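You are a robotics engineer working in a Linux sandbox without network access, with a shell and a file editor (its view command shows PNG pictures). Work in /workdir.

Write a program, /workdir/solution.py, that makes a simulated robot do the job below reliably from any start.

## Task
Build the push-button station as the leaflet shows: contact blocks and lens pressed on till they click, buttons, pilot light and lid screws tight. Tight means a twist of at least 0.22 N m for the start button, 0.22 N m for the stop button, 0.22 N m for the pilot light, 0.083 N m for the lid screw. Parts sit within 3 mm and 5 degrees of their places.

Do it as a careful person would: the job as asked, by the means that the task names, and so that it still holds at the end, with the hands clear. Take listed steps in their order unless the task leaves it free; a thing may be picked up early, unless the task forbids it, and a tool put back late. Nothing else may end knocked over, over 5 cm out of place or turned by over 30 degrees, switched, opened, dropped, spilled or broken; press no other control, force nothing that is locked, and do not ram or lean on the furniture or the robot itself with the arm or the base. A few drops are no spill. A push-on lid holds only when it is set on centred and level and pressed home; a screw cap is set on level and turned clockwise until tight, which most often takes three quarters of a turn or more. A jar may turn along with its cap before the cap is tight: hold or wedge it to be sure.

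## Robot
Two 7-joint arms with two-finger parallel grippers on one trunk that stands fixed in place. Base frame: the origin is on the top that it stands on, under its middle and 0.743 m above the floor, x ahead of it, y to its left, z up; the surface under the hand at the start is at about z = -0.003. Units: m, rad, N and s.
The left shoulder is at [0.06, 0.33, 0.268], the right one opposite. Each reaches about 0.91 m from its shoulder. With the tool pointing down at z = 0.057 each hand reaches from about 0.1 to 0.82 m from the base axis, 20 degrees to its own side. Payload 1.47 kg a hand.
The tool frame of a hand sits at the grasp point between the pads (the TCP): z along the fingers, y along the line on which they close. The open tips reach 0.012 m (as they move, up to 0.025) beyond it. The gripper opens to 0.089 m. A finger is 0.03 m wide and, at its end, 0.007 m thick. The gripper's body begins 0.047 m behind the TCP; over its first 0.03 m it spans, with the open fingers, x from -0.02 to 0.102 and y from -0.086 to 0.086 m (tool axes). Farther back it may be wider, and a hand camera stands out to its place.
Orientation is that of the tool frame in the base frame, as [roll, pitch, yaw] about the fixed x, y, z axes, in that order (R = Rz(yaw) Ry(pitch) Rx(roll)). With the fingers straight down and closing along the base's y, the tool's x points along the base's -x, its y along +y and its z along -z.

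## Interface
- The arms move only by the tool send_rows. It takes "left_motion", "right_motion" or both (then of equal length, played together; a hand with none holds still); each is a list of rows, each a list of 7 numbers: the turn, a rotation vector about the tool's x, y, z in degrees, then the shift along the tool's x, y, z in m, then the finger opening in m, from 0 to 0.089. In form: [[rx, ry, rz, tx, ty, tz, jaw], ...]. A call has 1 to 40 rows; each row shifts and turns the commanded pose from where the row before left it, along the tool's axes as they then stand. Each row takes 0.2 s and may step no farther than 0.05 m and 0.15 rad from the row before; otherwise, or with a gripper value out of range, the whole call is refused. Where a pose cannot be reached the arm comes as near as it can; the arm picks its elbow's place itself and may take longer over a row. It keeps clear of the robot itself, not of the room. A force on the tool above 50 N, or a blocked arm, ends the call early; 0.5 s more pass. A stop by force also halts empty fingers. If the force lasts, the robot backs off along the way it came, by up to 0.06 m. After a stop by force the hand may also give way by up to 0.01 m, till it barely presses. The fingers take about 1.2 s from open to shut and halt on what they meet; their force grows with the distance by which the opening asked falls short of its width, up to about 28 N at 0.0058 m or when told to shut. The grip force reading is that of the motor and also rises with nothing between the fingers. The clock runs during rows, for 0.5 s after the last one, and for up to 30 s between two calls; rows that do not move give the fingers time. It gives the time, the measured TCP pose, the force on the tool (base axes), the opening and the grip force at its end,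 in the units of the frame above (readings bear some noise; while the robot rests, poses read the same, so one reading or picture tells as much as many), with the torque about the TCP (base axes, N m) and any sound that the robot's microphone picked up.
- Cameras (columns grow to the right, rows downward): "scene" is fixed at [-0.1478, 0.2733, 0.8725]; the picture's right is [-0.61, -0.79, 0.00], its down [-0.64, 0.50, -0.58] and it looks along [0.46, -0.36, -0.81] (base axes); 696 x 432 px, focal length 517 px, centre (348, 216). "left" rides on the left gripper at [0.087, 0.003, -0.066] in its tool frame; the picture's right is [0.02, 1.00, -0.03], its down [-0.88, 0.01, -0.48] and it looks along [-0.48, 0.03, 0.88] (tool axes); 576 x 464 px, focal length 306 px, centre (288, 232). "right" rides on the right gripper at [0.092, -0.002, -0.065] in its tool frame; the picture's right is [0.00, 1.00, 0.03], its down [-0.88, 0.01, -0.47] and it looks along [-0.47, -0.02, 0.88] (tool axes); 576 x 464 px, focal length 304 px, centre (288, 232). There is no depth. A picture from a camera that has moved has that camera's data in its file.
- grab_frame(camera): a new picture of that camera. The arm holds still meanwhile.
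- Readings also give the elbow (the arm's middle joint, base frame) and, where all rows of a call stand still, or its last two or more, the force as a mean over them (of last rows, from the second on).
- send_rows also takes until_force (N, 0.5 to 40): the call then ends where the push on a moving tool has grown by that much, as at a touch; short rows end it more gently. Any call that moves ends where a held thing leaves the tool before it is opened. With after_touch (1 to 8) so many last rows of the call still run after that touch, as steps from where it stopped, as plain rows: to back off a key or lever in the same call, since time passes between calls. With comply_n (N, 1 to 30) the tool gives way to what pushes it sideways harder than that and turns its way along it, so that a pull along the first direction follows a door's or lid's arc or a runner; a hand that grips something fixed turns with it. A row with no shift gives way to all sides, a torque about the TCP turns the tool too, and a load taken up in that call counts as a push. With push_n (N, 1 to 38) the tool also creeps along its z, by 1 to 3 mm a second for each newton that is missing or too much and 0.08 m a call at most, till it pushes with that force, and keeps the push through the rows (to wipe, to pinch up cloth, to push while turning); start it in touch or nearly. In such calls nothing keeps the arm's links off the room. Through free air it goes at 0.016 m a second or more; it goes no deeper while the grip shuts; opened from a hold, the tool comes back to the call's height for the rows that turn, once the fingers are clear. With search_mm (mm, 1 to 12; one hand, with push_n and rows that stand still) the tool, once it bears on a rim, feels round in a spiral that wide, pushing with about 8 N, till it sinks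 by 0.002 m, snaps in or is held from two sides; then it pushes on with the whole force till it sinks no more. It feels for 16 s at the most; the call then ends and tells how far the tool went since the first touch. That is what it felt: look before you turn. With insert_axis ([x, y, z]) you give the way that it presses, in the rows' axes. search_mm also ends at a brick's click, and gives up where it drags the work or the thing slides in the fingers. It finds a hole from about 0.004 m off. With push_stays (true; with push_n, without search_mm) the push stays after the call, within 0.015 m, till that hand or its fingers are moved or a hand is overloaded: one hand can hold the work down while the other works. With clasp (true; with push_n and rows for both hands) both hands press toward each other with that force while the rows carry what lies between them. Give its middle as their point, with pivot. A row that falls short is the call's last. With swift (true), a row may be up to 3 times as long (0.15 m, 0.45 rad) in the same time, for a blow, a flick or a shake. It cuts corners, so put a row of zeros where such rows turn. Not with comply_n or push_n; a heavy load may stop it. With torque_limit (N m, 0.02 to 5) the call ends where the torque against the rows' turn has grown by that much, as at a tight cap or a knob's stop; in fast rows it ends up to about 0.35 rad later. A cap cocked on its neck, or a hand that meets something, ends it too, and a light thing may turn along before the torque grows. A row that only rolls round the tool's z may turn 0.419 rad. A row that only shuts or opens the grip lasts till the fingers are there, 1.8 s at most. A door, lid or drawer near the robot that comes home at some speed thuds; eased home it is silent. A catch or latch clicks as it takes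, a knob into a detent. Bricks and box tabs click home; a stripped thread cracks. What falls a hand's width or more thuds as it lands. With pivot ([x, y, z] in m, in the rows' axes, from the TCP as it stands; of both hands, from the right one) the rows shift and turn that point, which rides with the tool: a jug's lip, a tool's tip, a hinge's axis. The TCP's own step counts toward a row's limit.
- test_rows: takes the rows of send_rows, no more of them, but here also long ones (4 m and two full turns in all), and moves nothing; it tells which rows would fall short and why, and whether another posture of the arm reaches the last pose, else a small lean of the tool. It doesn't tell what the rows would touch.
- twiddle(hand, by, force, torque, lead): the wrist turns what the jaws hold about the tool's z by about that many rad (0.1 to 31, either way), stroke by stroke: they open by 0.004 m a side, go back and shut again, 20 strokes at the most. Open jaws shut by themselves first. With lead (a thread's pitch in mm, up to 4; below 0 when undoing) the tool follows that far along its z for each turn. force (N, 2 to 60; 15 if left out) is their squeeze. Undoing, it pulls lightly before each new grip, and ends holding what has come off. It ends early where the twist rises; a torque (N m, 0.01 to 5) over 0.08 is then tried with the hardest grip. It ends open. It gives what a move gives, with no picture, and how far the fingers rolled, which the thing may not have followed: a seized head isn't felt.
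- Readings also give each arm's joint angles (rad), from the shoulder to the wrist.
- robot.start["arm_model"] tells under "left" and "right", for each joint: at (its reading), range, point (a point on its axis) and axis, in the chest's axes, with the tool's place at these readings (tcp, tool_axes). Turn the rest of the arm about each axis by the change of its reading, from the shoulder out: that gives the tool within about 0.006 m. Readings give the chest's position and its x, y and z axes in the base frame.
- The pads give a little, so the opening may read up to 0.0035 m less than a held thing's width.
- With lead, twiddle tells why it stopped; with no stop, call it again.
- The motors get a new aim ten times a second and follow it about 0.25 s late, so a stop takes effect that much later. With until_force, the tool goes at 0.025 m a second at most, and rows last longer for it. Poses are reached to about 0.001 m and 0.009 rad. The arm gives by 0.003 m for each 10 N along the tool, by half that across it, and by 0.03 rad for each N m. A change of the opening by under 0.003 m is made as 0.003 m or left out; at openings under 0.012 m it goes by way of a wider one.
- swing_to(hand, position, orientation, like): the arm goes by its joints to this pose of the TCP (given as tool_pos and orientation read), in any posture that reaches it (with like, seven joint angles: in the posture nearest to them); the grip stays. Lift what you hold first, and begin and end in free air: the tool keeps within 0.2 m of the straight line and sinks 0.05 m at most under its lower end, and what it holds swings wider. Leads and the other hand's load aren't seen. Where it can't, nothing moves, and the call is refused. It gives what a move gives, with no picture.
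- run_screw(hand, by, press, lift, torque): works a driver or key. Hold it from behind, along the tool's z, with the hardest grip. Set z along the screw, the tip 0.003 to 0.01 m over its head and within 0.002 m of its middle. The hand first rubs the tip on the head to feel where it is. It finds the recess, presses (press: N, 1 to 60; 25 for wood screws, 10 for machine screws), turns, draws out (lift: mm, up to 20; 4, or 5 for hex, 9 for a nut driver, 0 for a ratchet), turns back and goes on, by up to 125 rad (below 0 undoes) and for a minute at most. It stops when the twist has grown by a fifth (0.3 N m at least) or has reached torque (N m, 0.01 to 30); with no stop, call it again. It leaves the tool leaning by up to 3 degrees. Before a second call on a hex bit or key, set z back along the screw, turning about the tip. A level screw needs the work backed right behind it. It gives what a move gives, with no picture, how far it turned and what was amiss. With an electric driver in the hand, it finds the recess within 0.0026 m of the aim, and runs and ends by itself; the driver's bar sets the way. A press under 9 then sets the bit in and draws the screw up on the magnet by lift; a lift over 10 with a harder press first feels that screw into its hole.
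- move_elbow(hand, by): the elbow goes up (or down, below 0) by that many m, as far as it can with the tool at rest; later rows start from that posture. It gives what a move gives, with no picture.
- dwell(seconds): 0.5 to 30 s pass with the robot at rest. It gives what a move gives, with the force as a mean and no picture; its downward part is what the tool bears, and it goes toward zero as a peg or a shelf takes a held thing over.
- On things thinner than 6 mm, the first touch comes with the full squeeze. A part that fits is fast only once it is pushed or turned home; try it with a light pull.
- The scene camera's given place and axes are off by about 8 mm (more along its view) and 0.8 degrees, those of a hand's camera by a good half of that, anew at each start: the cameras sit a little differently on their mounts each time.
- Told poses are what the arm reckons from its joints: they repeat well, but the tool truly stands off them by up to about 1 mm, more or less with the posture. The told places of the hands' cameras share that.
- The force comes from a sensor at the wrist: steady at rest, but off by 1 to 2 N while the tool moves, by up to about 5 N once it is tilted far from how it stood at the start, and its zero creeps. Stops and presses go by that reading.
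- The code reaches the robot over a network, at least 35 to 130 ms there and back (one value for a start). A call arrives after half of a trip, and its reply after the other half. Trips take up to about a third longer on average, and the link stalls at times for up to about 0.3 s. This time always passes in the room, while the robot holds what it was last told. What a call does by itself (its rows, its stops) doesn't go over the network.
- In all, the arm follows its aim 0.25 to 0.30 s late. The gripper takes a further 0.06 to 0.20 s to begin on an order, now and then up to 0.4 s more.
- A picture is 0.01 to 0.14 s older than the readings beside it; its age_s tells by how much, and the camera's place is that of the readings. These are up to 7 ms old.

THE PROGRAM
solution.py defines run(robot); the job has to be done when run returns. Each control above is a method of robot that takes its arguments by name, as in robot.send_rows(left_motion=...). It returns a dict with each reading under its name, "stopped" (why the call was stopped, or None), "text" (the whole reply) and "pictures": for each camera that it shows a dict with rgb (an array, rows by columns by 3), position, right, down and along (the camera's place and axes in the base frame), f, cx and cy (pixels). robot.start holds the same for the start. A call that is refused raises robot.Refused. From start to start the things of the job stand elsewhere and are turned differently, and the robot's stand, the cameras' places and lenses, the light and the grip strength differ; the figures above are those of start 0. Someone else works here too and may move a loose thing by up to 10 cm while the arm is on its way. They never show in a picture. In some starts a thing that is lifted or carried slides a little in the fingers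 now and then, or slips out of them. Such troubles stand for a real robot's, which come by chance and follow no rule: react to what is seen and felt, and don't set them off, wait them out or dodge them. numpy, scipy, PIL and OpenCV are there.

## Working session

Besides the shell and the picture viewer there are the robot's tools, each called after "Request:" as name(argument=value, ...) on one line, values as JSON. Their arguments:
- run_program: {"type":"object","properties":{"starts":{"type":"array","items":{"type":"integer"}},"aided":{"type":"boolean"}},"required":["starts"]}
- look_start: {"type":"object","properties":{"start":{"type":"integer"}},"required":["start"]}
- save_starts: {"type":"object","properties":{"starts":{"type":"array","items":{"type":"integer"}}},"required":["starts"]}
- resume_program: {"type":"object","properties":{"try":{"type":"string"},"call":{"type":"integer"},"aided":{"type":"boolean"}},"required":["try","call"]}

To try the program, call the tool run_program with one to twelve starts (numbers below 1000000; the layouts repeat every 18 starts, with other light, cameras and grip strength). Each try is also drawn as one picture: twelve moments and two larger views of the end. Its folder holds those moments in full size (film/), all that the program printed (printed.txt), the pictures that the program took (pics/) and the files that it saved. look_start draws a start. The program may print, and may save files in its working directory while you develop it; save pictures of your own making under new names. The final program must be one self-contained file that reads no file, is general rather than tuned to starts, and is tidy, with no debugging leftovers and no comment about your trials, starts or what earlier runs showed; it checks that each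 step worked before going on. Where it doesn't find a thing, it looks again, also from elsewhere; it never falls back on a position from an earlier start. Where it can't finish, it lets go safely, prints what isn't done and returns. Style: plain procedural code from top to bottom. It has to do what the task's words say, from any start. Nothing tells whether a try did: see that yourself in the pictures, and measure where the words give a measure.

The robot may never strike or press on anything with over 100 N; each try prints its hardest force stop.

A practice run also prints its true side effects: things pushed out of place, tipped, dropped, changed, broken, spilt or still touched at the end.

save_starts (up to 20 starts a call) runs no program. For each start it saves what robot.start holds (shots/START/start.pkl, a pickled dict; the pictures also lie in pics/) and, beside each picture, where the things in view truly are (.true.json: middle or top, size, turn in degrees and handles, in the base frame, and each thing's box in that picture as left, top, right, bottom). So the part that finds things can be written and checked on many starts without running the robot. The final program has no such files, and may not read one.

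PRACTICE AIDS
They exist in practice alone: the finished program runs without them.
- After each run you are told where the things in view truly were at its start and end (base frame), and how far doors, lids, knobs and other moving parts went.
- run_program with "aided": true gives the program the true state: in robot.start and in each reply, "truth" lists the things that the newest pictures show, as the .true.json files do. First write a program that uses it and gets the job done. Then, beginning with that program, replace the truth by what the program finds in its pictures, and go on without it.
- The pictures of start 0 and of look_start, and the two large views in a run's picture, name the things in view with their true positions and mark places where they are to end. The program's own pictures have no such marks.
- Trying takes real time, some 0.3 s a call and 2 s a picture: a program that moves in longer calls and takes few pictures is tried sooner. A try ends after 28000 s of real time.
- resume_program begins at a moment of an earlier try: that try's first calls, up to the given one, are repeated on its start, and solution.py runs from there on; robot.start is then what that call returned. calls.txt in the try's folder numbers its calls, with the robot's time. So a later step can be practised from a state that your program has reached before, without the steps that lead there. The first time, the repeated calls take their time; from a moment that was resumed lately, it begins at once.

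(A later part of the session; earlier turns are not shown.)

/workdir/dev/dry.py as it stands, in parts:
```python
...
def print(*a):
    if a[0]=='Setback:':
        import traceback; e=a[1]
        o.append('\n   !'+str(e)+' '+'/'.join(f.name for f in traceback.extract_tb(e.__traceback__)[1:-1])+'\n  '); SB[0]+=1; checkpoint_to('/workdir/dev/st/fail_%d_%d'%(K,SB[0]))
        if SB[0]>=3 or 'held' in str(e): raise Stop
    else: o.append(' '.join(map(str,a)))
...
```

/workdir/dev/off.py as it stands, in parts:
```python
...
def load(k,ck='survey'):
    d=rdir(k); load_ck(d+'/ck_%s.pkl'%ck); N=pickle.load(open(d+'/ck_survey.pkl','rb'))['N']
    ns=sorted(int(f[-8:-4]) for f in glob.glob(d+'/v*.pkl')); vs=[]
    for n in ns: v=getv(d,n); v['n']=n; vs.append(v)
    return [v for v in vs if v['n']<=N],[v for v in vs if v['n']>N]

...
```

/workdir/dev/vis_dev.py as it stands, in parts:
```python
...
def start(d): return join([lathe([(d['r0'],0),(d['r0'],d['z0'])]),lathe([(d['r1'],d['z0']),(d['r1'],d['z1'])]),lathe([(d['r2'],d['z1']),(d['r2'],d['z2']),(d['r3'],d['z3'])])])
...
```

```bash
cd /workdir; cat lq.sh lg.sh; sed -n 425,470p runs/047_start50/log.txt | cut -c1-420
```

```text
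#!/bin/bash
W=330 /workdir/lg.sh "$@" | sed -E 's/ T \[[^]]*\]//' | grep -v -E "swing_to [lr]|^[0-9]+ [0-9./]+ sr . [0-9]+ \[[^]]*\] F \[-?0\.[0-9],-?0\.[0-9],-?0\.[0-9]\] w [0-9.]+ g [0-9.]+$" | awk '/^   # [-0-9.]+ \[/{printf "%s",$0; next}{printf "\n%s",$0}'; echo
#!/bin/bash
# compact log view: lg.sh run [from] [to]
sed -n "${2:-1},${3:-\$}p" /workdir/runs/$1/log.txt | sed -E "s/send_rows/sr/; s/'until_force'/uf/; s/\{\} //; s/ q \[[^]]*\]//; s/np.float64//g; s/\{'position[^}]*\} //; s/ stops so far[^N]*N//; s/, /,/g" | cut -c1-${W:-230}
311 snap left 1227
   # over red block [1.0, 0.2, 2.9] seen
   # sits red block True 1 0.63
   # TRUE [('button box b', [282.0, -100.0, 22.0], -81.0, 0), ('red contact ', [288.0, -113.0, 17.0], -81.0, 0)]
CHECKPOINT 311
== install white block cpu 231
   # plancpu 3.0
   # take white block 8.18 left [292.1, 115.9, 0.7] grip [-23.8, 0.0, 29.3] w 36.5 lean 34 56 to [494.0, 238.0, -5.2]
312 694.4/1241 swing_to l 0 {'position': [0.287, 0.125, 0.089]} [286.9, 125.8, 89.7] F [-0.2, -0.8, -0.9] T [0.05, -0.05, 0.03] w 0.0428 g 0.0 q [0.81, -0.44, 0.1, 3.01, 1.76, 0.13, 1.27]
313 695.7/1242 send_rows l 1 {} [286.9, 125.3, 89.7] F [0.0, -0.5, -0.9] T [0.01, -0.04, 0.01] w 0.049 g 0.0 q [0.81, -0.44, 0.1, 3.01, 1.76, 0.13, 1.26]
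314 snap left 1243
   # refit white block [0.6, -0.1, 0.1] -0.3 0.73
315 697.6/1245 send_rows l 1 {'until_force': 7} [287.9, 124.3, 69.8] F [-0.1, -0.5, -0.9] T [0.0, -0.05, 0.02] w 0.0482 g 0.0 q [0.69, -0.31, 0.18, 2.95, 2.05, 0.18, 0.94]
316 700.0/1246 send_rows l 5 {'until_force': 7.0} [288.3, 124.5, 28.5] F [-0.2, -0.5, -0.7] T [0.01, -0.05, 0.03] w 0.0482 g 0.1 q [0.51, -0.09, 0.24, 2.88, 2.41, 0.29, 0.46]
317 701.6/1247 send_rows l 5 {'until_force': 4.0} [288.4, 124.5, 24.3] F [0.0, -0.4, -1.0] T [-0.02, -0.04, 0.01] w 0.0482 g 0.1 q [0.5, -0.07, 0.24, 2.87, 2.44, 0.3, 0.42]
318 702.9/1248 send_rows l 1 {} [288.4, 124.5, 24.4] F [0.0, -0.4, -0.8] T [-0.02, -0.04, 0.02] w 0.0364 g 27.9 q [0.5, -0.07, 0.24, 2.87, 2.44, 0.3, 0.42]
319 705.0/1250 send_rows l 3 {} [287.7, 125.3, 73.6] F [0.0, -0.4, -1.1] T [-0.02, -0.04, 0.01] w 0.0364 g 27.4 q [0.69, -0.34, 0.18, 2.96, 2.01, 0.18, 0.98]
320 707.9/1254 send_rows l 5 {} [287.5, 126.3, 244.2] F [-0.2, -0.6, -1.2] T [-0.01, -0.06, 0.02] w 0.0364 g 27.4 q [1.84, -0.94, -0.66, 2.58, 2.31, -0.88, 0.56]
- swing_to REFUSED it found no way there; nothing moved [530.6, 118.4, 411.1] [0.77, -0.45, -0.33, 2.36, 1.62, 0.28, -0.84]
321 709.9/1256 swing_to l 0 {'position': [0.448, 0.112, 0.361]} [448.0, 111.9, 360.0] F [0.1, -0.2, -1.6] T [-0.1, -0.12, -0.01] w 0.0364 g 27.7 q [1.31, -0.7, -0.5, 2.48, 1.94, -0.3, -0.12]
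- swing_to REFUSED it found no way there; nothing moved [530.6, 118.4, 411.1] [0.77, -0.45, -0.33, 2.36, 1.62, 0.28, -0.84]
322 713.9/1261 send_rows l 20 {} [482.6, 226.6, 272.2] F [0.0, -0.3, -1.2] T [-0.12, -0.02, -0.01] w 0.0364 g 28.5 q [2.28, -2.02, -0.71, 1.95, 1.93, -1.46, -3.06] left hand out of reach, approached as far as the arm can: row 16 (row 16: joint 2, 7 at its end (1 is at the shoulder); short by 0.007 m and 0.087 rad)
323 714.8/1262 send_rows l 7 {} [482.4, 226.3, 271.3] F [0.0, -0.3, -1.3] T [-0.13, -0.03, 0.0] w 0.0364 g 28.2 q [2.27, -2.02, -0.71, 1.95, 1.93, -1.46, -3.06] left hand out of reach, approached as far as the arm can: row 1 (row 1: joint 2, 7 at its end (1 is at the shoulder); short by 0.029 m and 0.087 rad)
!! Setback: the left arm did not get through
CHECKPOINT 323
== install white block cpu 235
324 716.5/1264 send_rows l 5 {} [482.0, 226.2, 321.8] F [-0.2, -0.2, -1.3] T [-0.13, -0.03, 0.02] w 0.0364 g 27.7 q [2.25, -1.84, -0.73, 1.86, 2.06, -1.4, -3.05]
- swing_to REFUSED it found no way there; nothing moved [533.4, 394.1, 653.5] [1.68, -1.3, -0.55, 1.91, 1.53, -0.72, -2.3]
- swing_to REFUSED it found no way there; nothing moved [555.2, 329.7, 472.9] [1.97, -1.57, -0.64, 1.88, 1.8, -1.06, -2.67]
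325 721.4/1272 send_rows l 14 {} [416.1, 357.1, 85.0] F [-1.0, -0.7, 0.4] T [0.07, -0.18, -0.07] w 0.0364 g 27.5 q [2.47, -1.18, -2.01, 1.56, 2.36, -1.65, -2.52]
326 722.2/1273 send_rows l 1 {} [415.1, 355.8, 63.8] F [-0.9, -0.8, 0.4] T [0.09, -0.15, -0.07] w 0.0364 g 28.2 q [2.47, -1.23, -2.02, 1.55, 2.33, -1.63, -2.51]
327 snap left 1274
   # inhand white block [-0.0, -0.0, -0.0] [0.1, 0.4, -0.0] 0.17
328 724.7/1277 send_rows l 4 {'until_force': 7.0} [415.3, 355.3, 27.3] F [-0.7, -0.4, 0.2] T [0.06, -0.11, -0.05] w 0.0364 g 28.1 q [2.49, -1.3, -2.05, 1.53, 2.27, -1.59, -2.5]
329 726.7/1279 send_rows l 8 {'until_force': 4.0} [416.0, 356.1, 24.4] F [-0.7, -0.4, 0.6] T [0.08, -0.11, -0.06] w 0.0364 g 27.8 q [2.5, -1.3, -2.07, 1.52, 2.28, -1.58, -2.52] stopped in row 7 (left hand): TOUCH
330 728.0/1280 send_rows l 1 {} [416.0, 356.0, 24.3] F [-0.9, -0.5, 0.2] T [0.06, -0.12, -0.05] w 0.0457 g 0.0 q [2.5, -1.3, -2.07, 1.52, 2.28, -1.58, -2.52]
331 729.2/1281 send_rows l 3 {} [416.3, 355.4, 84.7] F [-0.4, -0.5, 0.4] T [0.06, -0.08, -0.05] w 0.0457 g 0.1 q [2.48, -1.18, -2.02, 1.55, 2.37, -1.65, -2.52]
332 snap left 1281
   # refit white block [-0.4, -0.1, -0.1] -0.1 0.48
   # plancpu 5.7
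   # take white block 5.2 left [405.9, 356.1, 0.5] grip [-23.8, 0.0, 29.3] w 36.5 lean 34 56 to [410.0, -14.0, -5.2]
!! Setback: the left arm did not get through
CHECKPOINT 332
== install blue block cpu 244
333 738.9/1305 send_rows l 6 {} [416.9, 355.7, 134.6] F [-0.9, -0.6, 0.3] T [0.07, -0.13, -0.06] w 0.0457 g 0.0 q [2.54, -0.99, -2.16, 1.51, 2.56, -1.65, -2.65]
   # plancpu 6.4
```

```bash
cd /workdir; sed -n 470,590p runs/047_start50/log.txt | sed -E 's/ T \[[^]]*\]//; s/ F \[[^]]*\]//; s/, /,/g' | cut -c1-200 | grep -v "send_rows r\|snap\|refit" | head -70; python - <<'E'
import pickle,numpy as np
s=pickle.load(open('/workdir/shots/0/start.pkl','rb'))
print(s['arm_model']['left']['range'])
E
```

```text
   # plancpu 6.4
   # take blue block 10.26 right [455.3,-291.3,0.5] grip [-19.1,0.0,20.8] w 36.5 lean 0 0 to [492.6,-511.7,0.6]
334 749.3/1320 swing_to r 0 {'position': [0.401,-0.588,0.266]} [399.9,-588.7,265.9] w 0.0425 g 0.1 q [-0.65,-0.16,-0.0,2.11,0.0,1.2,0.3]
335 751.8/1322 swing_to r 0 {'position': [0.454,-0.29,0.186]} [453.4,-290.4,186.6] w 0.0425 g 0.1 q [0.08,-0.2,0.02,2.38,0.0,0.96,0.61]
345 768.8/1339 swing_to r 0 {'position': [0.503,-0.529,0.086]} [503.3,-529.2,86.9] w 0.0367 g 27.8 q [-0.42,0.26,-0.01,2.16,0.0,0.73,-2.51]
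   # inhand blue block [0.2,0.1,0.2] [-0.0,1.1,0.0] 0.49
   # plancpu 1.7
   # take blue block 5.68 right [502.0,-527.9,2.2] grip [-23.6,0.0,27.2] w 36.5 lean 26 64 to [444.0,-584.0,-3.5]
353 783.0/1356 swing_to r 0 {'position': [0.506,-0.535,0.091]} [506.7,-535.5,91.1] w 0.0461 g 0.1 q [-0.53,0.54,0.0,1.69,0.22,1.32,0.41]
- swing_to REFUSED it found no way there; nothing moved [444.0,-607.1,86.5] [-0.97,0.93,0.06,1.31,0.56,1.86,-2.61]
362 797.5/1369 swing_to r 0 {'position': [0.475,-0.569,0.076]} [475.3,-568.4,76.4] w 0.0364 g 26.6 q [-0.75,0.74,0.03,1.5,0.4,1.59,-1.09]
363 800.1/1371 swing_to r 0 {'position': [0.444,-0.607,0.086]} [444.1,-606.9,87.4] w 0.0364 g 27.1 q [-0.98,0.92,0.07,1.31,0.56,1.86,-2.6]
   # inhand blue block [0.1,-0.2,0.1] [-0.1,0.5,-0.0] 0.39
   # plancpu 0.3
   # take blue block 2.39 right [443.9,-584.7,15.3] grip [0.0,4.0,49.6] w 11.6 lean 0 0 to 180
372 812.6/1383 swing_to r 0 {'position': [0.44,-0.585,0.116]} [440.6,-584.4,117.2] w 0.0457 g 0.0 q [-0.56,0.12,-0.03,2.25,0.0,0.78,-0.58]
382 826.9/1395 swing_to r 0 {'position': [0.293,-0.166,0.186]} [292.3,-165.7,186.7] w 0.0115 g 28.1 q [0.6,-0.62,0.02,2.71,0.01,1.04,0.45]
   # inhand blue block [0.1,0.2,0.1] [0.0,0.3,0.0] 0.39
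   # over blue block [-0.4,0.1,2.0] 
   # over blue block [0.0,-0.4,0.2] seen
   # sits blue block True 1 0.67
   # TRUE [('button box b',[282.0,-100.0,22.0],-82.0,0),('blue contact',[296.0,-165.0,17.0],-82.0,0)]
CHECKPOINT 392
== install white block cpu 257
   # plancpu 7.3
   # take white block 8.38 left [405.9,356.1,2.2] grip [-23.8,0.0,29.3] w 36.5 lean 34 56 to [410.0,-14.0,-3.5]
394 852.6/1439 swing_to r 0 {'position': [0.395,-0.466,0.308]} [395.3,-465.2,307.7] w 0.0176 g 0.0 q [-0.42,-0.4,0.02,2.21,0.02,1.34,0.22]
395 855.4/1440 swing_to r 0 {'position': [0.137,-0.763,0.348]} [137.9,-762.8,348.5] w 0.018 g 0.1 q [-1.38,-0.13,-0.01,1.84,-0.0,1.44,0.01]
!! Setback: the left arm did not get through
CHECKPOINT 395
== install white block cpu 266
396 858.7/1445 send_rows l 6 {} [417.2,355.6,184.4] w 0.0457 g 0.0 q [2.73,-0.76,-2.54,1.45,2.83,-1.65,-2.91]
   # plancpu 23.4
   # take white block 9.87 left [405.9,356.1,0.5] grip [-19.1,0.0,16.8] w 36.5 lean 0 0 to [410.0,4.9,0.6]
!! Setback: the left arm did not get through
CHECKPOINT 396
== install white block cpu 291
397 884.7/1515 send_rows l 5 {} [415.6,354.9,202.7] w 0.0457 g 0.0 q [2.9,-0.68,-2.83,1.43,2.97,-1.66,-3.05] left hand out of reach,approached as far as the arm can: row 3 (row 3: joint 6,7 at its end
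   # plancpu 22.8
   # take white block 2.15 right [405.9,356.1,0.5] grip [-21.8,-0.6,16.2] w 49.6 lean 22 22 to [389.4,346.9,0.6]
398 917.4/1611 swing_to r 0 {'position': [0.404,-0.518,0.348]} [403.5,-518.9,347.9] w 0.0176 g 0.1 q [-0.49,-0.29,-0.01,2.0,-0.0,1.44,0.18]
399 920.1/1612 swing_to r 0 {'position': [0.38,-0.198,0.341]} [380.8,-199.3,340.8] w 0.0176 g 0.0 q [0.38,-0.45,0.0,2.15,0.0,1.44,0.34]
- swing_to REFUSED it found no way there; nothing moved [401.7,352.1,116.5] [1.15,0.92,-0.03,1.12,-0.17,0.75,0.48]
400 922.1/1613 swing_to r 0 {'position': [0.499,0.062,0.285]} [498.5,61.5,284.9] w 0.0176 g 0.1 q [0.74,0.24,0.02,1.62,-0.1,1.11,0.41]
- swing_to REFUSED it found no way there; nothing moved [401.7,352.1,116.5] [1.15,0.92,-0.03,1.12,-0.17,0.75,0.48]
!! Setback: the right arm did not get through
CHECKPOINT 401
== install white block cpu 332
   # plancpu 27.3
- swing_to REFUSED it found no way there; nothing moved [389.5,-224.3,340.6] [0.31,-0.45,0.0,2.15,0.0,1.44,0.41]
- swing_to REFUSED it found no way there; nothing moved [509.1,11.3,300.3] [0.65,0.13,0.04,1.73,-0.14,1.09,0.51]
   # take white block 2.55 left [405.9,356.1,0.5] grip [-24.6,21.0,16.8] w 33.7 lean 0 0 to [476.4,334.9,0.6]
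!! Setback: the left arm did not get through
CHECKPOINT 402
== install white block cpu 377
403 973.1/1743 send_rows l 4 {} [412.1,382.1,199.3] w 0.0457 g 0.1 q [2.79,-0.7,-2.81,1.42,3.01,-1.66,-3.07] stopped in row 2 (left hand): the force on the tool passed its limit at 50 N (the readings 
   # plancpu 23.2
   # take white block 2.75 left [405.9,356.1,0.5] grip [-17.5,-7.5,9.4] w 49.6 lean 0 0 to [484.9,254.6,0.6]
!! Setback: the left arm did not get through
CHECKPOINT 403
== install white block cpu 417
[[-3.05433, 3.05433], [-2.02458, 2.05949], [-3.05433, 3.05433], [-0.05236, 3.15905], [-3.05433, 3.05433], [-1.65806, 3.10669], [-3.05433, 3.05433]]
```

```bash
cd /workdir; cat src/p6_handle.py
```

```text
# ---------------------------------------------------------------- choosing grips
# A grip holds the tool's pose in the part's frame. A floor is a plane in that frame, as an upward
# way and a height, that the fingertips must stay above.

def floor_under(body):
    """The floor that a body rests on."""
    return body["R"][2], (body["shape"]["cloud"] @ body["R"][2]).min() * S["scale"] + 0.9 * MM


def grips(kind, floors):
    """The grips that cover most of a face of the part and keep the fingertips above the floors."""
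    found, scale, ups = [], S["scale"], np.array([up for up, _ in floors])
    turning, offsets = (ups @ ups[0]).min() < 0.7, {"block": (0, -4, 4), "grommet": (-4, -2, 2, 4)}.get(family(kind), (0,))
    for axis, width, half, foot, top in grip_faces(kind, ups[0]):
        if np.abs(ups @ axis).max() > 0.45:
            continue
        centre = vec(*S["shapes"][kind]["middle"][:2], (foot + top) / 2 * MM) * scale
        face = lattice([np.cross(axis, EZ), EZ], [half, (top - foot) / 2], 0.7) * MM * scale
        width, down = width * MM * scale, -unit(ups[-1] - axis * (axis @ ups[-1]))
        for lean in range(-80, 81, 8) if turning else (0, -12, 12, -22, 22, -31, 31, -40, 40):
            ahead = turn(axis, lean) @ down
            if (ups @ ahead).max() > -0.12:
                continue
            side, slides = np.cross(axis, ahead), np.arange(-14, 14.1) * MM
            depths = np.full(len(slides), (face @ ahead).max() + 5 * MM)
            for up, height in floors:
                spare = (centre + np.outer(slides, side)) @ up - height - 15.7 * MM * abs(side @ up)
                depths = np.minimum(depths, (spare - (width / 2 + 7 * MM) * abs(axis @ up)) / -(ahead @ up))
            cover = np.minimum(14.6 * MM - np.abs(face @ side - slides[:, None]), depths[:, None] - MM - face @ ahead)
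            cover = np.clip(cover / (2 * MM), 0, 1).mean(1)
            best = np.argmax(cover * (1 - 8 * np.abs(slides)))
            for k in {int(np.clip(best + offset, 0, len(slides) - 1)) for offset in offsets}:
                if cover[k] > (0.08 if turning and family(kind) != "plate" else 0.0005):
                    p = centre + side * slides[k] + ahead * (depths[k] - pad_tip(width) - MM)
                    cost = 0.6 * (1 - cover[k]) + 0.03 * abs(k - best) + (0 if turning else 0.04 * abs(lean))
                    found += [{"p": p, "R": np.c_[sign * side, sign * axis, ahead], "width": width, "cost": cost}
                              for sign in (1, -1)]
    return found


def fitting_grips(kind, floors):
    """The grips with which a part can go into its seat: from straight above, but for what is picked up lying."""
    return [grip for grip in grips(kind, floors) if kind in ("screw", "driver")
            or grip["R"][2, 2] < -0.999 and (family(kind) != "plate" or abs(grip["R"][1, 1]) > 0.9)]


def pinch(points, middle_x, tip):
    """What pads at this place would hold of the points, all in tool axes: its middle, its width and a cost."""
    depth = np.minimum(14.6 * MM - np.abs(points[:, 0] - middle_x), tip - MM - points[:, 2])
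    held = depth > 0.5 * MM
    if held.sum() < 2:
        return 0, 0, np.inf
    low, high = points[held, 1].min(), points[held, 1].max()
    sides = [held & (np.abs(points[:, 1] - end) < MM) for end in (low, high)]
    (one, two), bite = (points[side, ::2].mean(0) for side in sides), min(depth[side].max() for side in sides)
    skew = norm(one - two) / (high - low + MM)
    taper = np.ptp(points[depth > -2.5 * MM, 1]) - (high - low)
    cost = 3 * skew + 400 * taper + 50 * norm(one + two) + 3 * MM / bite
    firm = skew < 0.4 and taper < 2.4 * MM and high - low < 0.07 and bite > 1.5 * MM
    return (low + high) / 2, high - low, cost if firm else np.inf


def rough_grips(part):
    """Grips from all sides and at all leans that will do for carrying the part, as it lies, into the open."""
    centre, found = middle(part), []
    points = to_world(part, part["shape"]["cloud"]) - centre
    square = heading(min(part["R"].T, key=lambda axis: abs(axis[2])))
    for azimuth in range(0, 180, 15):
        slant = 0.08 * abs((azimuth + 45) % 90 - 45) * (part["kind"] == "screw")
        for lean in (0, -12, 12, -22, 22, -31, 31, -42, 42, -55, 55):
            R = pointing_down(square + azimuth, lean)
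            for height in max(S["table"] - centre[2], points[:, 2].min() - MM) + np.array([0.8, 6, 11]) * MM:
                slides = np.arange(-33, 34, 3) * MM
                tips = (height - slides * R[2, 0] + 15.7 * MM * abs(R[2, 0])) / R[2, 2]
                across, width, cost = np.array([pinch(points @ R, *place) for place in zip(slides, tips)]).T
                usable = np.flatnonzero(cost < 4)
                for k in {cost.argmin(), usable[0], usable[-1]} if len(usable) else ():
                    p = centre + R @ vec(slides[k], across[k], tips[k] - pad_tip(width[k]) - MM)
                    found += [{"p": (p - part["t"]) @ part["R"], "R": part["R"].T @ R * [sign, sign, 1], "width": width[k],
                               "cost": cost[k] + slant + 0.02 * abs(lean), "rough": True} for sign in (1, -1)]
    return found


def grip_pose(body, grip):
    return body["t"] + body["R"] @ grip["p"], body["R"] @ grip["R"]


def lifting_postures(hand, poses):
    """Postures and their costs for poses from which the hand also has to rise."""
    q, cost = postures(hand, poses)
    p, R = forward(hand, q)[:2]
    return q, np.where(inverse(hand, p + 0.065 * EZ, R, q, 6)[1] < 0.5 * MM, cost, np.inf)


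def grip_costs(hand, choices, bodies, cloud):
    """Per grip and body: what reach and lack of room cost; infinite where it cannot be done."""
    poses = [grip_pose(body, grip) + (grip["width"] + 4 * MM,) for grip in choices for body in bodies]
    cost = np.array([0 if norm(p - 0.25 * R[:, 2] - shoulder(hand)) < 0.74 and over_table(p, R, jaw) > 6 * MM else np.inf
                     for p, R, jaw in poses], float)
    live = np.flatnonzero(cost == 0)
    for k, q, effort in zip(live, *lifting_postures(hand, [poses[k] for k in live])) if len(live) else ():
        (p, R, jaw), room = poses[k], 0
        if np.isfinite(effort):
            near = cloud[np.abs(cloud[:, :2] - (p - 0.1 * R[:, 2])[:2]).max(1) < 0.22]
            points = spine(hand, q)
            apart = self_clearance(hand, points)
            room = min(clearance(p, R, jaw, near), clearance(p + 0.04 * EZ, R, jaw, near), arm_clearance(points, cloud[::4]), apart)
            effort += 180 * max(0.065 - apart, 0)
        cost[k] = effort + 1.5 * (1 - min(room / 0.015, 1)) ** 2 + 0.002 / room if room > 0.4 * MM else np.inf
        cost[k] += sum(1 + 1.5 * (np.sum(R * R0) > 2.9) for side, p0, R0 in S["avoid"] if side == hand and norm(p - p0) < 0.02)
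    return cost.reshape(len(choices), len(bodies)) + [body.get("cost", 0) for body in bodies]


def carries(bodies, goals, choices, cloud):
    """For each body the cheapest carry to one of the goals: its cost, hand, grip and goal."""
    plans = [(np.inf, None, None, None)] * len(bodies)
    few, many = (bodies, goals) if len(bodies) <= len(goals) else (goals, bodies)
    for hand in HANDS if choices and few else ():
        first = grip_costs(hand, choices, few, cloud) + [[grip["cost"] + 0.4 * (hand != S["working"])] for grip in choices]
        kept = np.argsort(first.min(1))[:min(np.isfinite(first).any(1).sum(), max(200 // len(many), 8))]
        for k, second in zip(kept, grip_costs(hand, [choices[k] for k in kept], many, cloud)):
            take, put = (first[k], second) if few is bodies else (second, first[k])
            plans = [min(plan, (cost + put.min(), hand, choices[k], goals[put.argmin()]), key=lambda plan: plan[0])
                     for plan, cost in zip(plans, take)]
    return plans


def free_room(part):
    """Per cell, the distance from all that stands on the table but the part."""
    return cv2.distanceTransform(np.uint8(~S["taken"] & (footprints(placed([part])) == 0)), cv2.DIST_L2, 5) * CELL


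def stagings(part, way, hands):
    """Poses on clear places, well within reach of these hands, in which the part could be set down."""
    room, points = free_room(part), cell_points(S["table"])
    score = 10 * np.minimum(room, 0.1) - 0.5 * norm(points - middle(part)) - 0.5 * norm(points - S["base"]["t"])
    for hand in hands:
        score -= 8 * np.maximum(np.abs(norm(points[..., :2] - shoulder(hand)[:2]) - 0.42) - 0.12, 0)
    score[(room < 0.012 + norm(np.ptp(part["shape"]["cloud"], axis=0)) / 2)
          | (points @ S["wall"][0] > S["wall"][1] - 0.18) | (points[..., 0] < 0.15)] = -np.inf
    bodies = []
    while len(bodies) < 24 + 12 * min(part.get("setbacks", 0), 2) and np.isfinite(score.max()):
        spot = points.reshape(-1, 3)[score.argmax()]
        score[norm(points - spot) < 0.08] = -np.inf
        bodies += [resting(part["kind"], turn(EZ, yaw) @ way, spot) for yaw in range(0, 360, 30)]
    return bodies


def route(part):
    """The ways of resting that the part has to go through, from the last one back to its own."""
    kind = part["kind"]
    way = max(resting_ways(kind), key=lambda way: way[2] @ part["R"][2])
    if way[2, 2] > 0.9 or kind in ("screw", "driver"):
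        return [way]
    halfway = turn(EX, 80) if family(kind) == "plate" else min(resting_ways(kind), key=lambda way: abs(way[2, 2]))
    return [np.eye(3), way] if way[2, 2] > -0.5 else [np.eye(3), halfway, way]


def next_carry(part, goals, floor):
    """The next carry of the part: to a goal if a grip allows it, else to a place with better grips."""
    kind, cloud, ways, allowed = part["kind"], obstacles([part]), route(part), fitting_grips
    hands = {nearest_hand(goals[0]["t"]), nearest_hand(part["t"])}
    if norm((goals[0]["t"] - shoulder(nearest_hand(part["t"])))[:2]) < 0.58 and not part.get("setbacks"):
        hands = {nearest_hand(part["t"])}
    for way in ways:
        if way is ways[-1]:
            direct = carries([part], goals, allowed(kind, [floor_under(part), floor]), cloud)[0]
            if direct[0] < min((goal.get("cost", 0) for goal in goals), default=0) + 4.5:
                return direct
        bodies = stagings(part, way, hands)
        below = floor_under(resting(kind, way, EZ))
        costs = [plan[0] + 2 for plan in carries(bodies, goals, allowed(kind, [below, floor]), cloud)]
        goals = [{**body, "cost": cost} for body, cost in zip(bodies, costs) if cost < min(min(costs) + 2, 99)]
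        floor, allowed = below, grips
    return min(direct, carries([part], goals, grips(kind, [floor_under(part), floor]), cloud)[0], key=lambda plan: plan[0])


# ---------------------------------------------------------------- taking and setting down

def in_sight_of(part):
    """The other parts that may hide some of this one."""
    return [other for other in S["parts"] if other is not part and other["t"] is not None
            and not (other["kind"] == "lid" and S["base"]["kind"] == "box")
            and norm(middle(other) - middle(part)) < (0.2 if is_large(other["kind"]) or is_large(part["kind"]) else 0.07)]


def seat_pose(part, over=0.0, yaw=0.0, aside=(0, 0)):
    """The part as it would stand in its seat, or so many mm over and beside it."""
    return {"kind": part["kind"], "shape": part["shape"], "R": S["base"]["R"] @ turn(EZ, yaw),
            "t": to_world(S["base"], (part["seat"] + [*aside, over]) * MM)}


def follow_base():
    for part in S["parts"]:
        if part.get("seated") and S["base"]["t"] is not None:
            part.update(seat_pose(part))


def whole_shape(part):
    """The part's shape together with all that shows of the parts seated on it."""
    seated = [other for other in S["parts"] if part is S["base"] and other.get("seated") and (part["kind"] == "base" or other["seat"][2] > 40)]
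    return join([part["shape"]["piece"]] + [moved(other["shape"]["piece"], other["seat"]) for other in seated])


def rival_pose(part, fit, views):
    """A pose that suits the views clearly better than the fit, had the part been pushed or taken the wrong way round."""
    others = [other for other in in_sight_of(part) if not (part is S["base"] and other.get("seated"))]
    if not is_large(part["kind"]):
        rival = settled(search(part["kind"], part["R"], middle(part), views, 0.016, others), views, others)
    elif fit["mark"] < 0.56:
        fit = {**fit, "shape": whole_shape(part)}
        rival = tracked(fit, views, others)
    else:
        return None
    return {"t": rival["t"], "R": rival["R"]} if rival["mark"] > judge(fit, views, others) + 0.06 else None


def refit(part, views):
    """Fits a part on the table afresh; it has to lie about where it did, and the same way round."""
    former, fit = dict(part), settled(part, views, in_sight_of(part))
    rival = rival_pose(part, fit, views)
    if rival:
        part.update(rival)
        follow_base()
        fit = settled(part, views, in_sight_of(part))
    yaw = rotvec(fit["R"] @ former["R"].T)[2]
    part.update({**fit, "R": spin(EZ * yaw) @ former["R"]} if convincing(fit) else former)
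    follow_base()
    if not convincing(fit) or face_down(fit, views):
        lose(part, "is not as it was")
    need(norm(middle(part) - middle(former)) < 0.015 and abs(yaw) < 0.25, f"the {part['kind']} lies otherwise than it seemed to")


def fit_in_hand(hand, part, view):
    """Fits the held part afresh. But for the screwdriver, its distance from the camera is left alone unless it has slid."""
    p, R = tool(hand)
    ray = unit(np.cross(np.cross(R[:, 1], middle(part) - view["c"]), R[:, 1]))
    frame = np.c_[np.cross(R[:, 1], ray), R[:, 1], ray]
    slides = [{**part, "t": part["t"] - drop * MM * EZ} for drop in np.arange(-12, 12, 0.25)]
    if part is S["driver"]:
        fits = [refine(body, [view], (3 * MM, 1.5 * MM, 3 * MM, 0.02, 0.1, 0.005), (), frame, (6, 4, 3, 2, 2, 1)) for body in slides[::8]]
        fit = max(fits, key=lambda fit: judge(fit, [view]) - 4 * norm(fit["t"] - part["t"]))
    else:
        slid = max(slides[40:], key=lambda body: judge(body, [view]))
        fit, other = (refine(body, [view], (MM, 0.3 * MM, 0.02 * MM, 0.005, 0.02, 0.005), (), frame, reaches)
                      for body, reaches in ((part, (3, 2, 2, 1)), (slid, (2, 2, 1))))
        if norm(slid["t"] - part["t"]) > 1.4 * MM and judge(other, [view]) > judge(fit, [view]) - 0.01:
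            fit = other
    hold(hand, part, (fit["t"] - p) @ R, R.T @ fit["R"])


def tool_for(part, goal):
    """The tool pose that brings the held part to the goal."""
    offset, axes = part["in hand"]
    R = goal["R"] @ axes.T
    return goal["t"] - R @ offset, R


def descend(hand, p, R, before=3 * MM, beyond=3 * MM, force=4.0):
    """Goes down to the pose and a little beyond, the last bit slowly; tells whether it touched."""
    reply = move(hand, p + EZ * before, R, step=0.01, until_force=force + 3)
    if not reply["stopped"]:
        reply = move(hand, p - EZ * beyond, R, step=MM, until_force=force)
    return bool(reply["stopped"])


def rise(hand, height):
    return move(hand, aim(hand)[0] + EZ * height, step=0.02)


def grasp(hand, part, grip):
    """Shuts the fingers on the part and notes how it sits between them."""
    excess = set_jaw(hand, 0) + MM - grip["width"]
    if abs(excess) > (0.6 * grip["width"] if "rough" in grip else 3 * MM) or part["kind"] == "screw" and excess < -0.5 * MM:
        lose(part, "is not between the fingers")
    p, R = tool(hand)
    offset = (part["t"] - p) @ R
    offset[1] = -(grip["p"] @ grip["R"])[1]
    part.update({"from": {"t": part["t"], "R": part["R"]}, "width": reading(hand, "width")})
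    hold(hand, part, offset, grip["R"].T)


def pick(hand, part, grip):
    p, R = grip_pose(part, grip)
    width, room = grip["width"], clearance(p, R, grip["width"], obstacles([part]))
    jaw = width + 2 * np.clip(room - 1.5 * MM, 2 * MM, 6 * MM)
    S["avoid"].append((hand, p, R))
    travel(hand, p + 0.065 * EZ, R)
    set_jaw(hand, jaw)
    refit(part, [snap(hand)])
    p, R = grip_pose(part, grip)
    move(hand, p + 0.045 * EZ, R, until_force=7)
    growth, thin = (pad_tip(jaw) - pad_tip(width)) * R[2, 2], family(part["kind"]) in ("plate", "screw")
    if descend(hand, p, R, growth + 3 * MM, thin * (growth + 3.5 * MM)):
        move(hand, vec(*p[:2], tool(hand)[0][2] + growth + (0.3 if thin else 0.7) * MM), R)
        part["t"] = part["t"] + EZ * thin * np.clip(tool(hand)[0][2] - p[2], -2 * MM, 1.5 * MM)
    elif thin:
        move(hand, p, R)
    need(norm(tool(hand)[0] - p) < 3.5 * MM, f"the fingers did not get to the {part['kind']}")
    grasp(hand, part, grip)
    need(not rise(hand, 0.05)["stopped"], f"the {part['kind']} did not come free")
    S["avoid"].pop()


def loosen(hand, gap=4 * MM):
    set_jaw(hand, reading(hand, "width") + 2 * gap + 1.5 * MM)


def let_go(hand, part, gap=4 * MM):
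    del part["held"]
    loosen(hand, gap)


def set_down(hand, part, goal):
    """Lowers the held part onto the table; after setbacks an early touch counts as the table too."""
    p, R = tool_for(part, goal)
    S["avoid"].append((hand, p, R))
    travel(hand, p + 0.04 * EZ, R)
    fit_in_hand(hand, part, snap(hand))
    descend(hand, *tool_for(part, goal), beyond=4 * MM)
    short = norm(middle(part) - middle({**part, **goal}))
    need(short < 8 * MM * (1 + S["in a row"]), f"something is in the way of the {part['kind']}")
    let_go(hand, part)
    part.update(t=vec(*part["t"][:2], goal["t"][2]), R=goal["R"])
    follow_base()
    rise(hand, 0.06)
    S["avoid"].pop()
    if short > 6 * MM or angle_between(part["R"][2], route(part)[-1][2]) > 5:
        lose(part, "may have tipped as it was set down")
    refit(part, [snap(hand)])


def put_back(hand, part):
    """Sets the held part down where it was taken from or, failing that, on a clear place."""
    (offset, axes), former = part["in hand"], {**part, **part["from"], "cost": -1}
    goals = [former] + stagings(part, former["R"], [hand])
    grip = {"p": -offset @ axes, "R": axes.T, "width": part["width"]}
    set_down(hand, part, goals[grip_costs(hand, [grip], goals, obstacles([part])).argmin()])


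def take(part, plan):
    """Picks the part up as planned; gives the hand and the goal."""
    cost, hand, grip, goal = plan
    need(np.isfinite(cost), f"there is no grip for the {part['kind']}")
    level = S["table"]
    work_with(hand)
    pick(hand, part, grip)
    return hand, {**goal, "t": goal["t"] + EZ * (S["table"] - level)}


def carry_out(part, plan):
    hand, goal = take(part, plan)
    set_down(hand, part, goal)


def clearing(part):
    """The cheapest carry of the part into the open, after a close look at what stands round it."""
    hand = nearest_hand(part["t"])
    views = close_ups(hand, middle(part), 0.2, (14, 28, 0, -10), 4)
    for view in views:
        carve(view)
    if views:
        refit(part, views)
    map_fixtures()
    return carries([part], stagings(part, part["R"], [hand]), rough_grips(part), obstacles([part]))[0]


def uncover(part, cramped):
    """Sets aside a part that lies on this one or, if it is cramped, close beside it."""
    for other in sorted(placed([part, S["base"], S["driver"]]), key=lambda other: norm(middle(other) - middle(part))):
        shared = np.sum(cv2.dilate(footprints([part]), disc(12 * cramped)) & footprints([other]))
        if shared > 6 and not other.get("seated") and (cramped or middle(other)[2] > middle(part)[2] + MM):
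            return carry_out(other, clearing(other))


def fetch(part, goals, floor):
    """Gets the part into a hand with a grip that suits one of the goals; gives the hand and that goal's turn."""
    uncover(part, False)
    for k in range(6):
        plan = next_carry(part, goals, (EZ, floor * MM * S["scale"]))
        if plan[0] > (11 if len(route(part)) < 3 else 17) and k < 2:
            easier = clearing(part)
            plan = easier if easier[0] + 5 < plan[0] else plan
        if not np.isfinite(plan[0]):
            uncover(part, True)
            S["in vain"][part["kind"]].append(middle(part))
            lose(part, "cannot be gripped as it lies")
        hand, goal = take(part, plan)
        if "yaw" in goal:
            return hand, goal["yaw"]
        set_down(hand, part, goal)
    raise RuntimeError(f"no grip of the {part['kind']} suits its seat")
```

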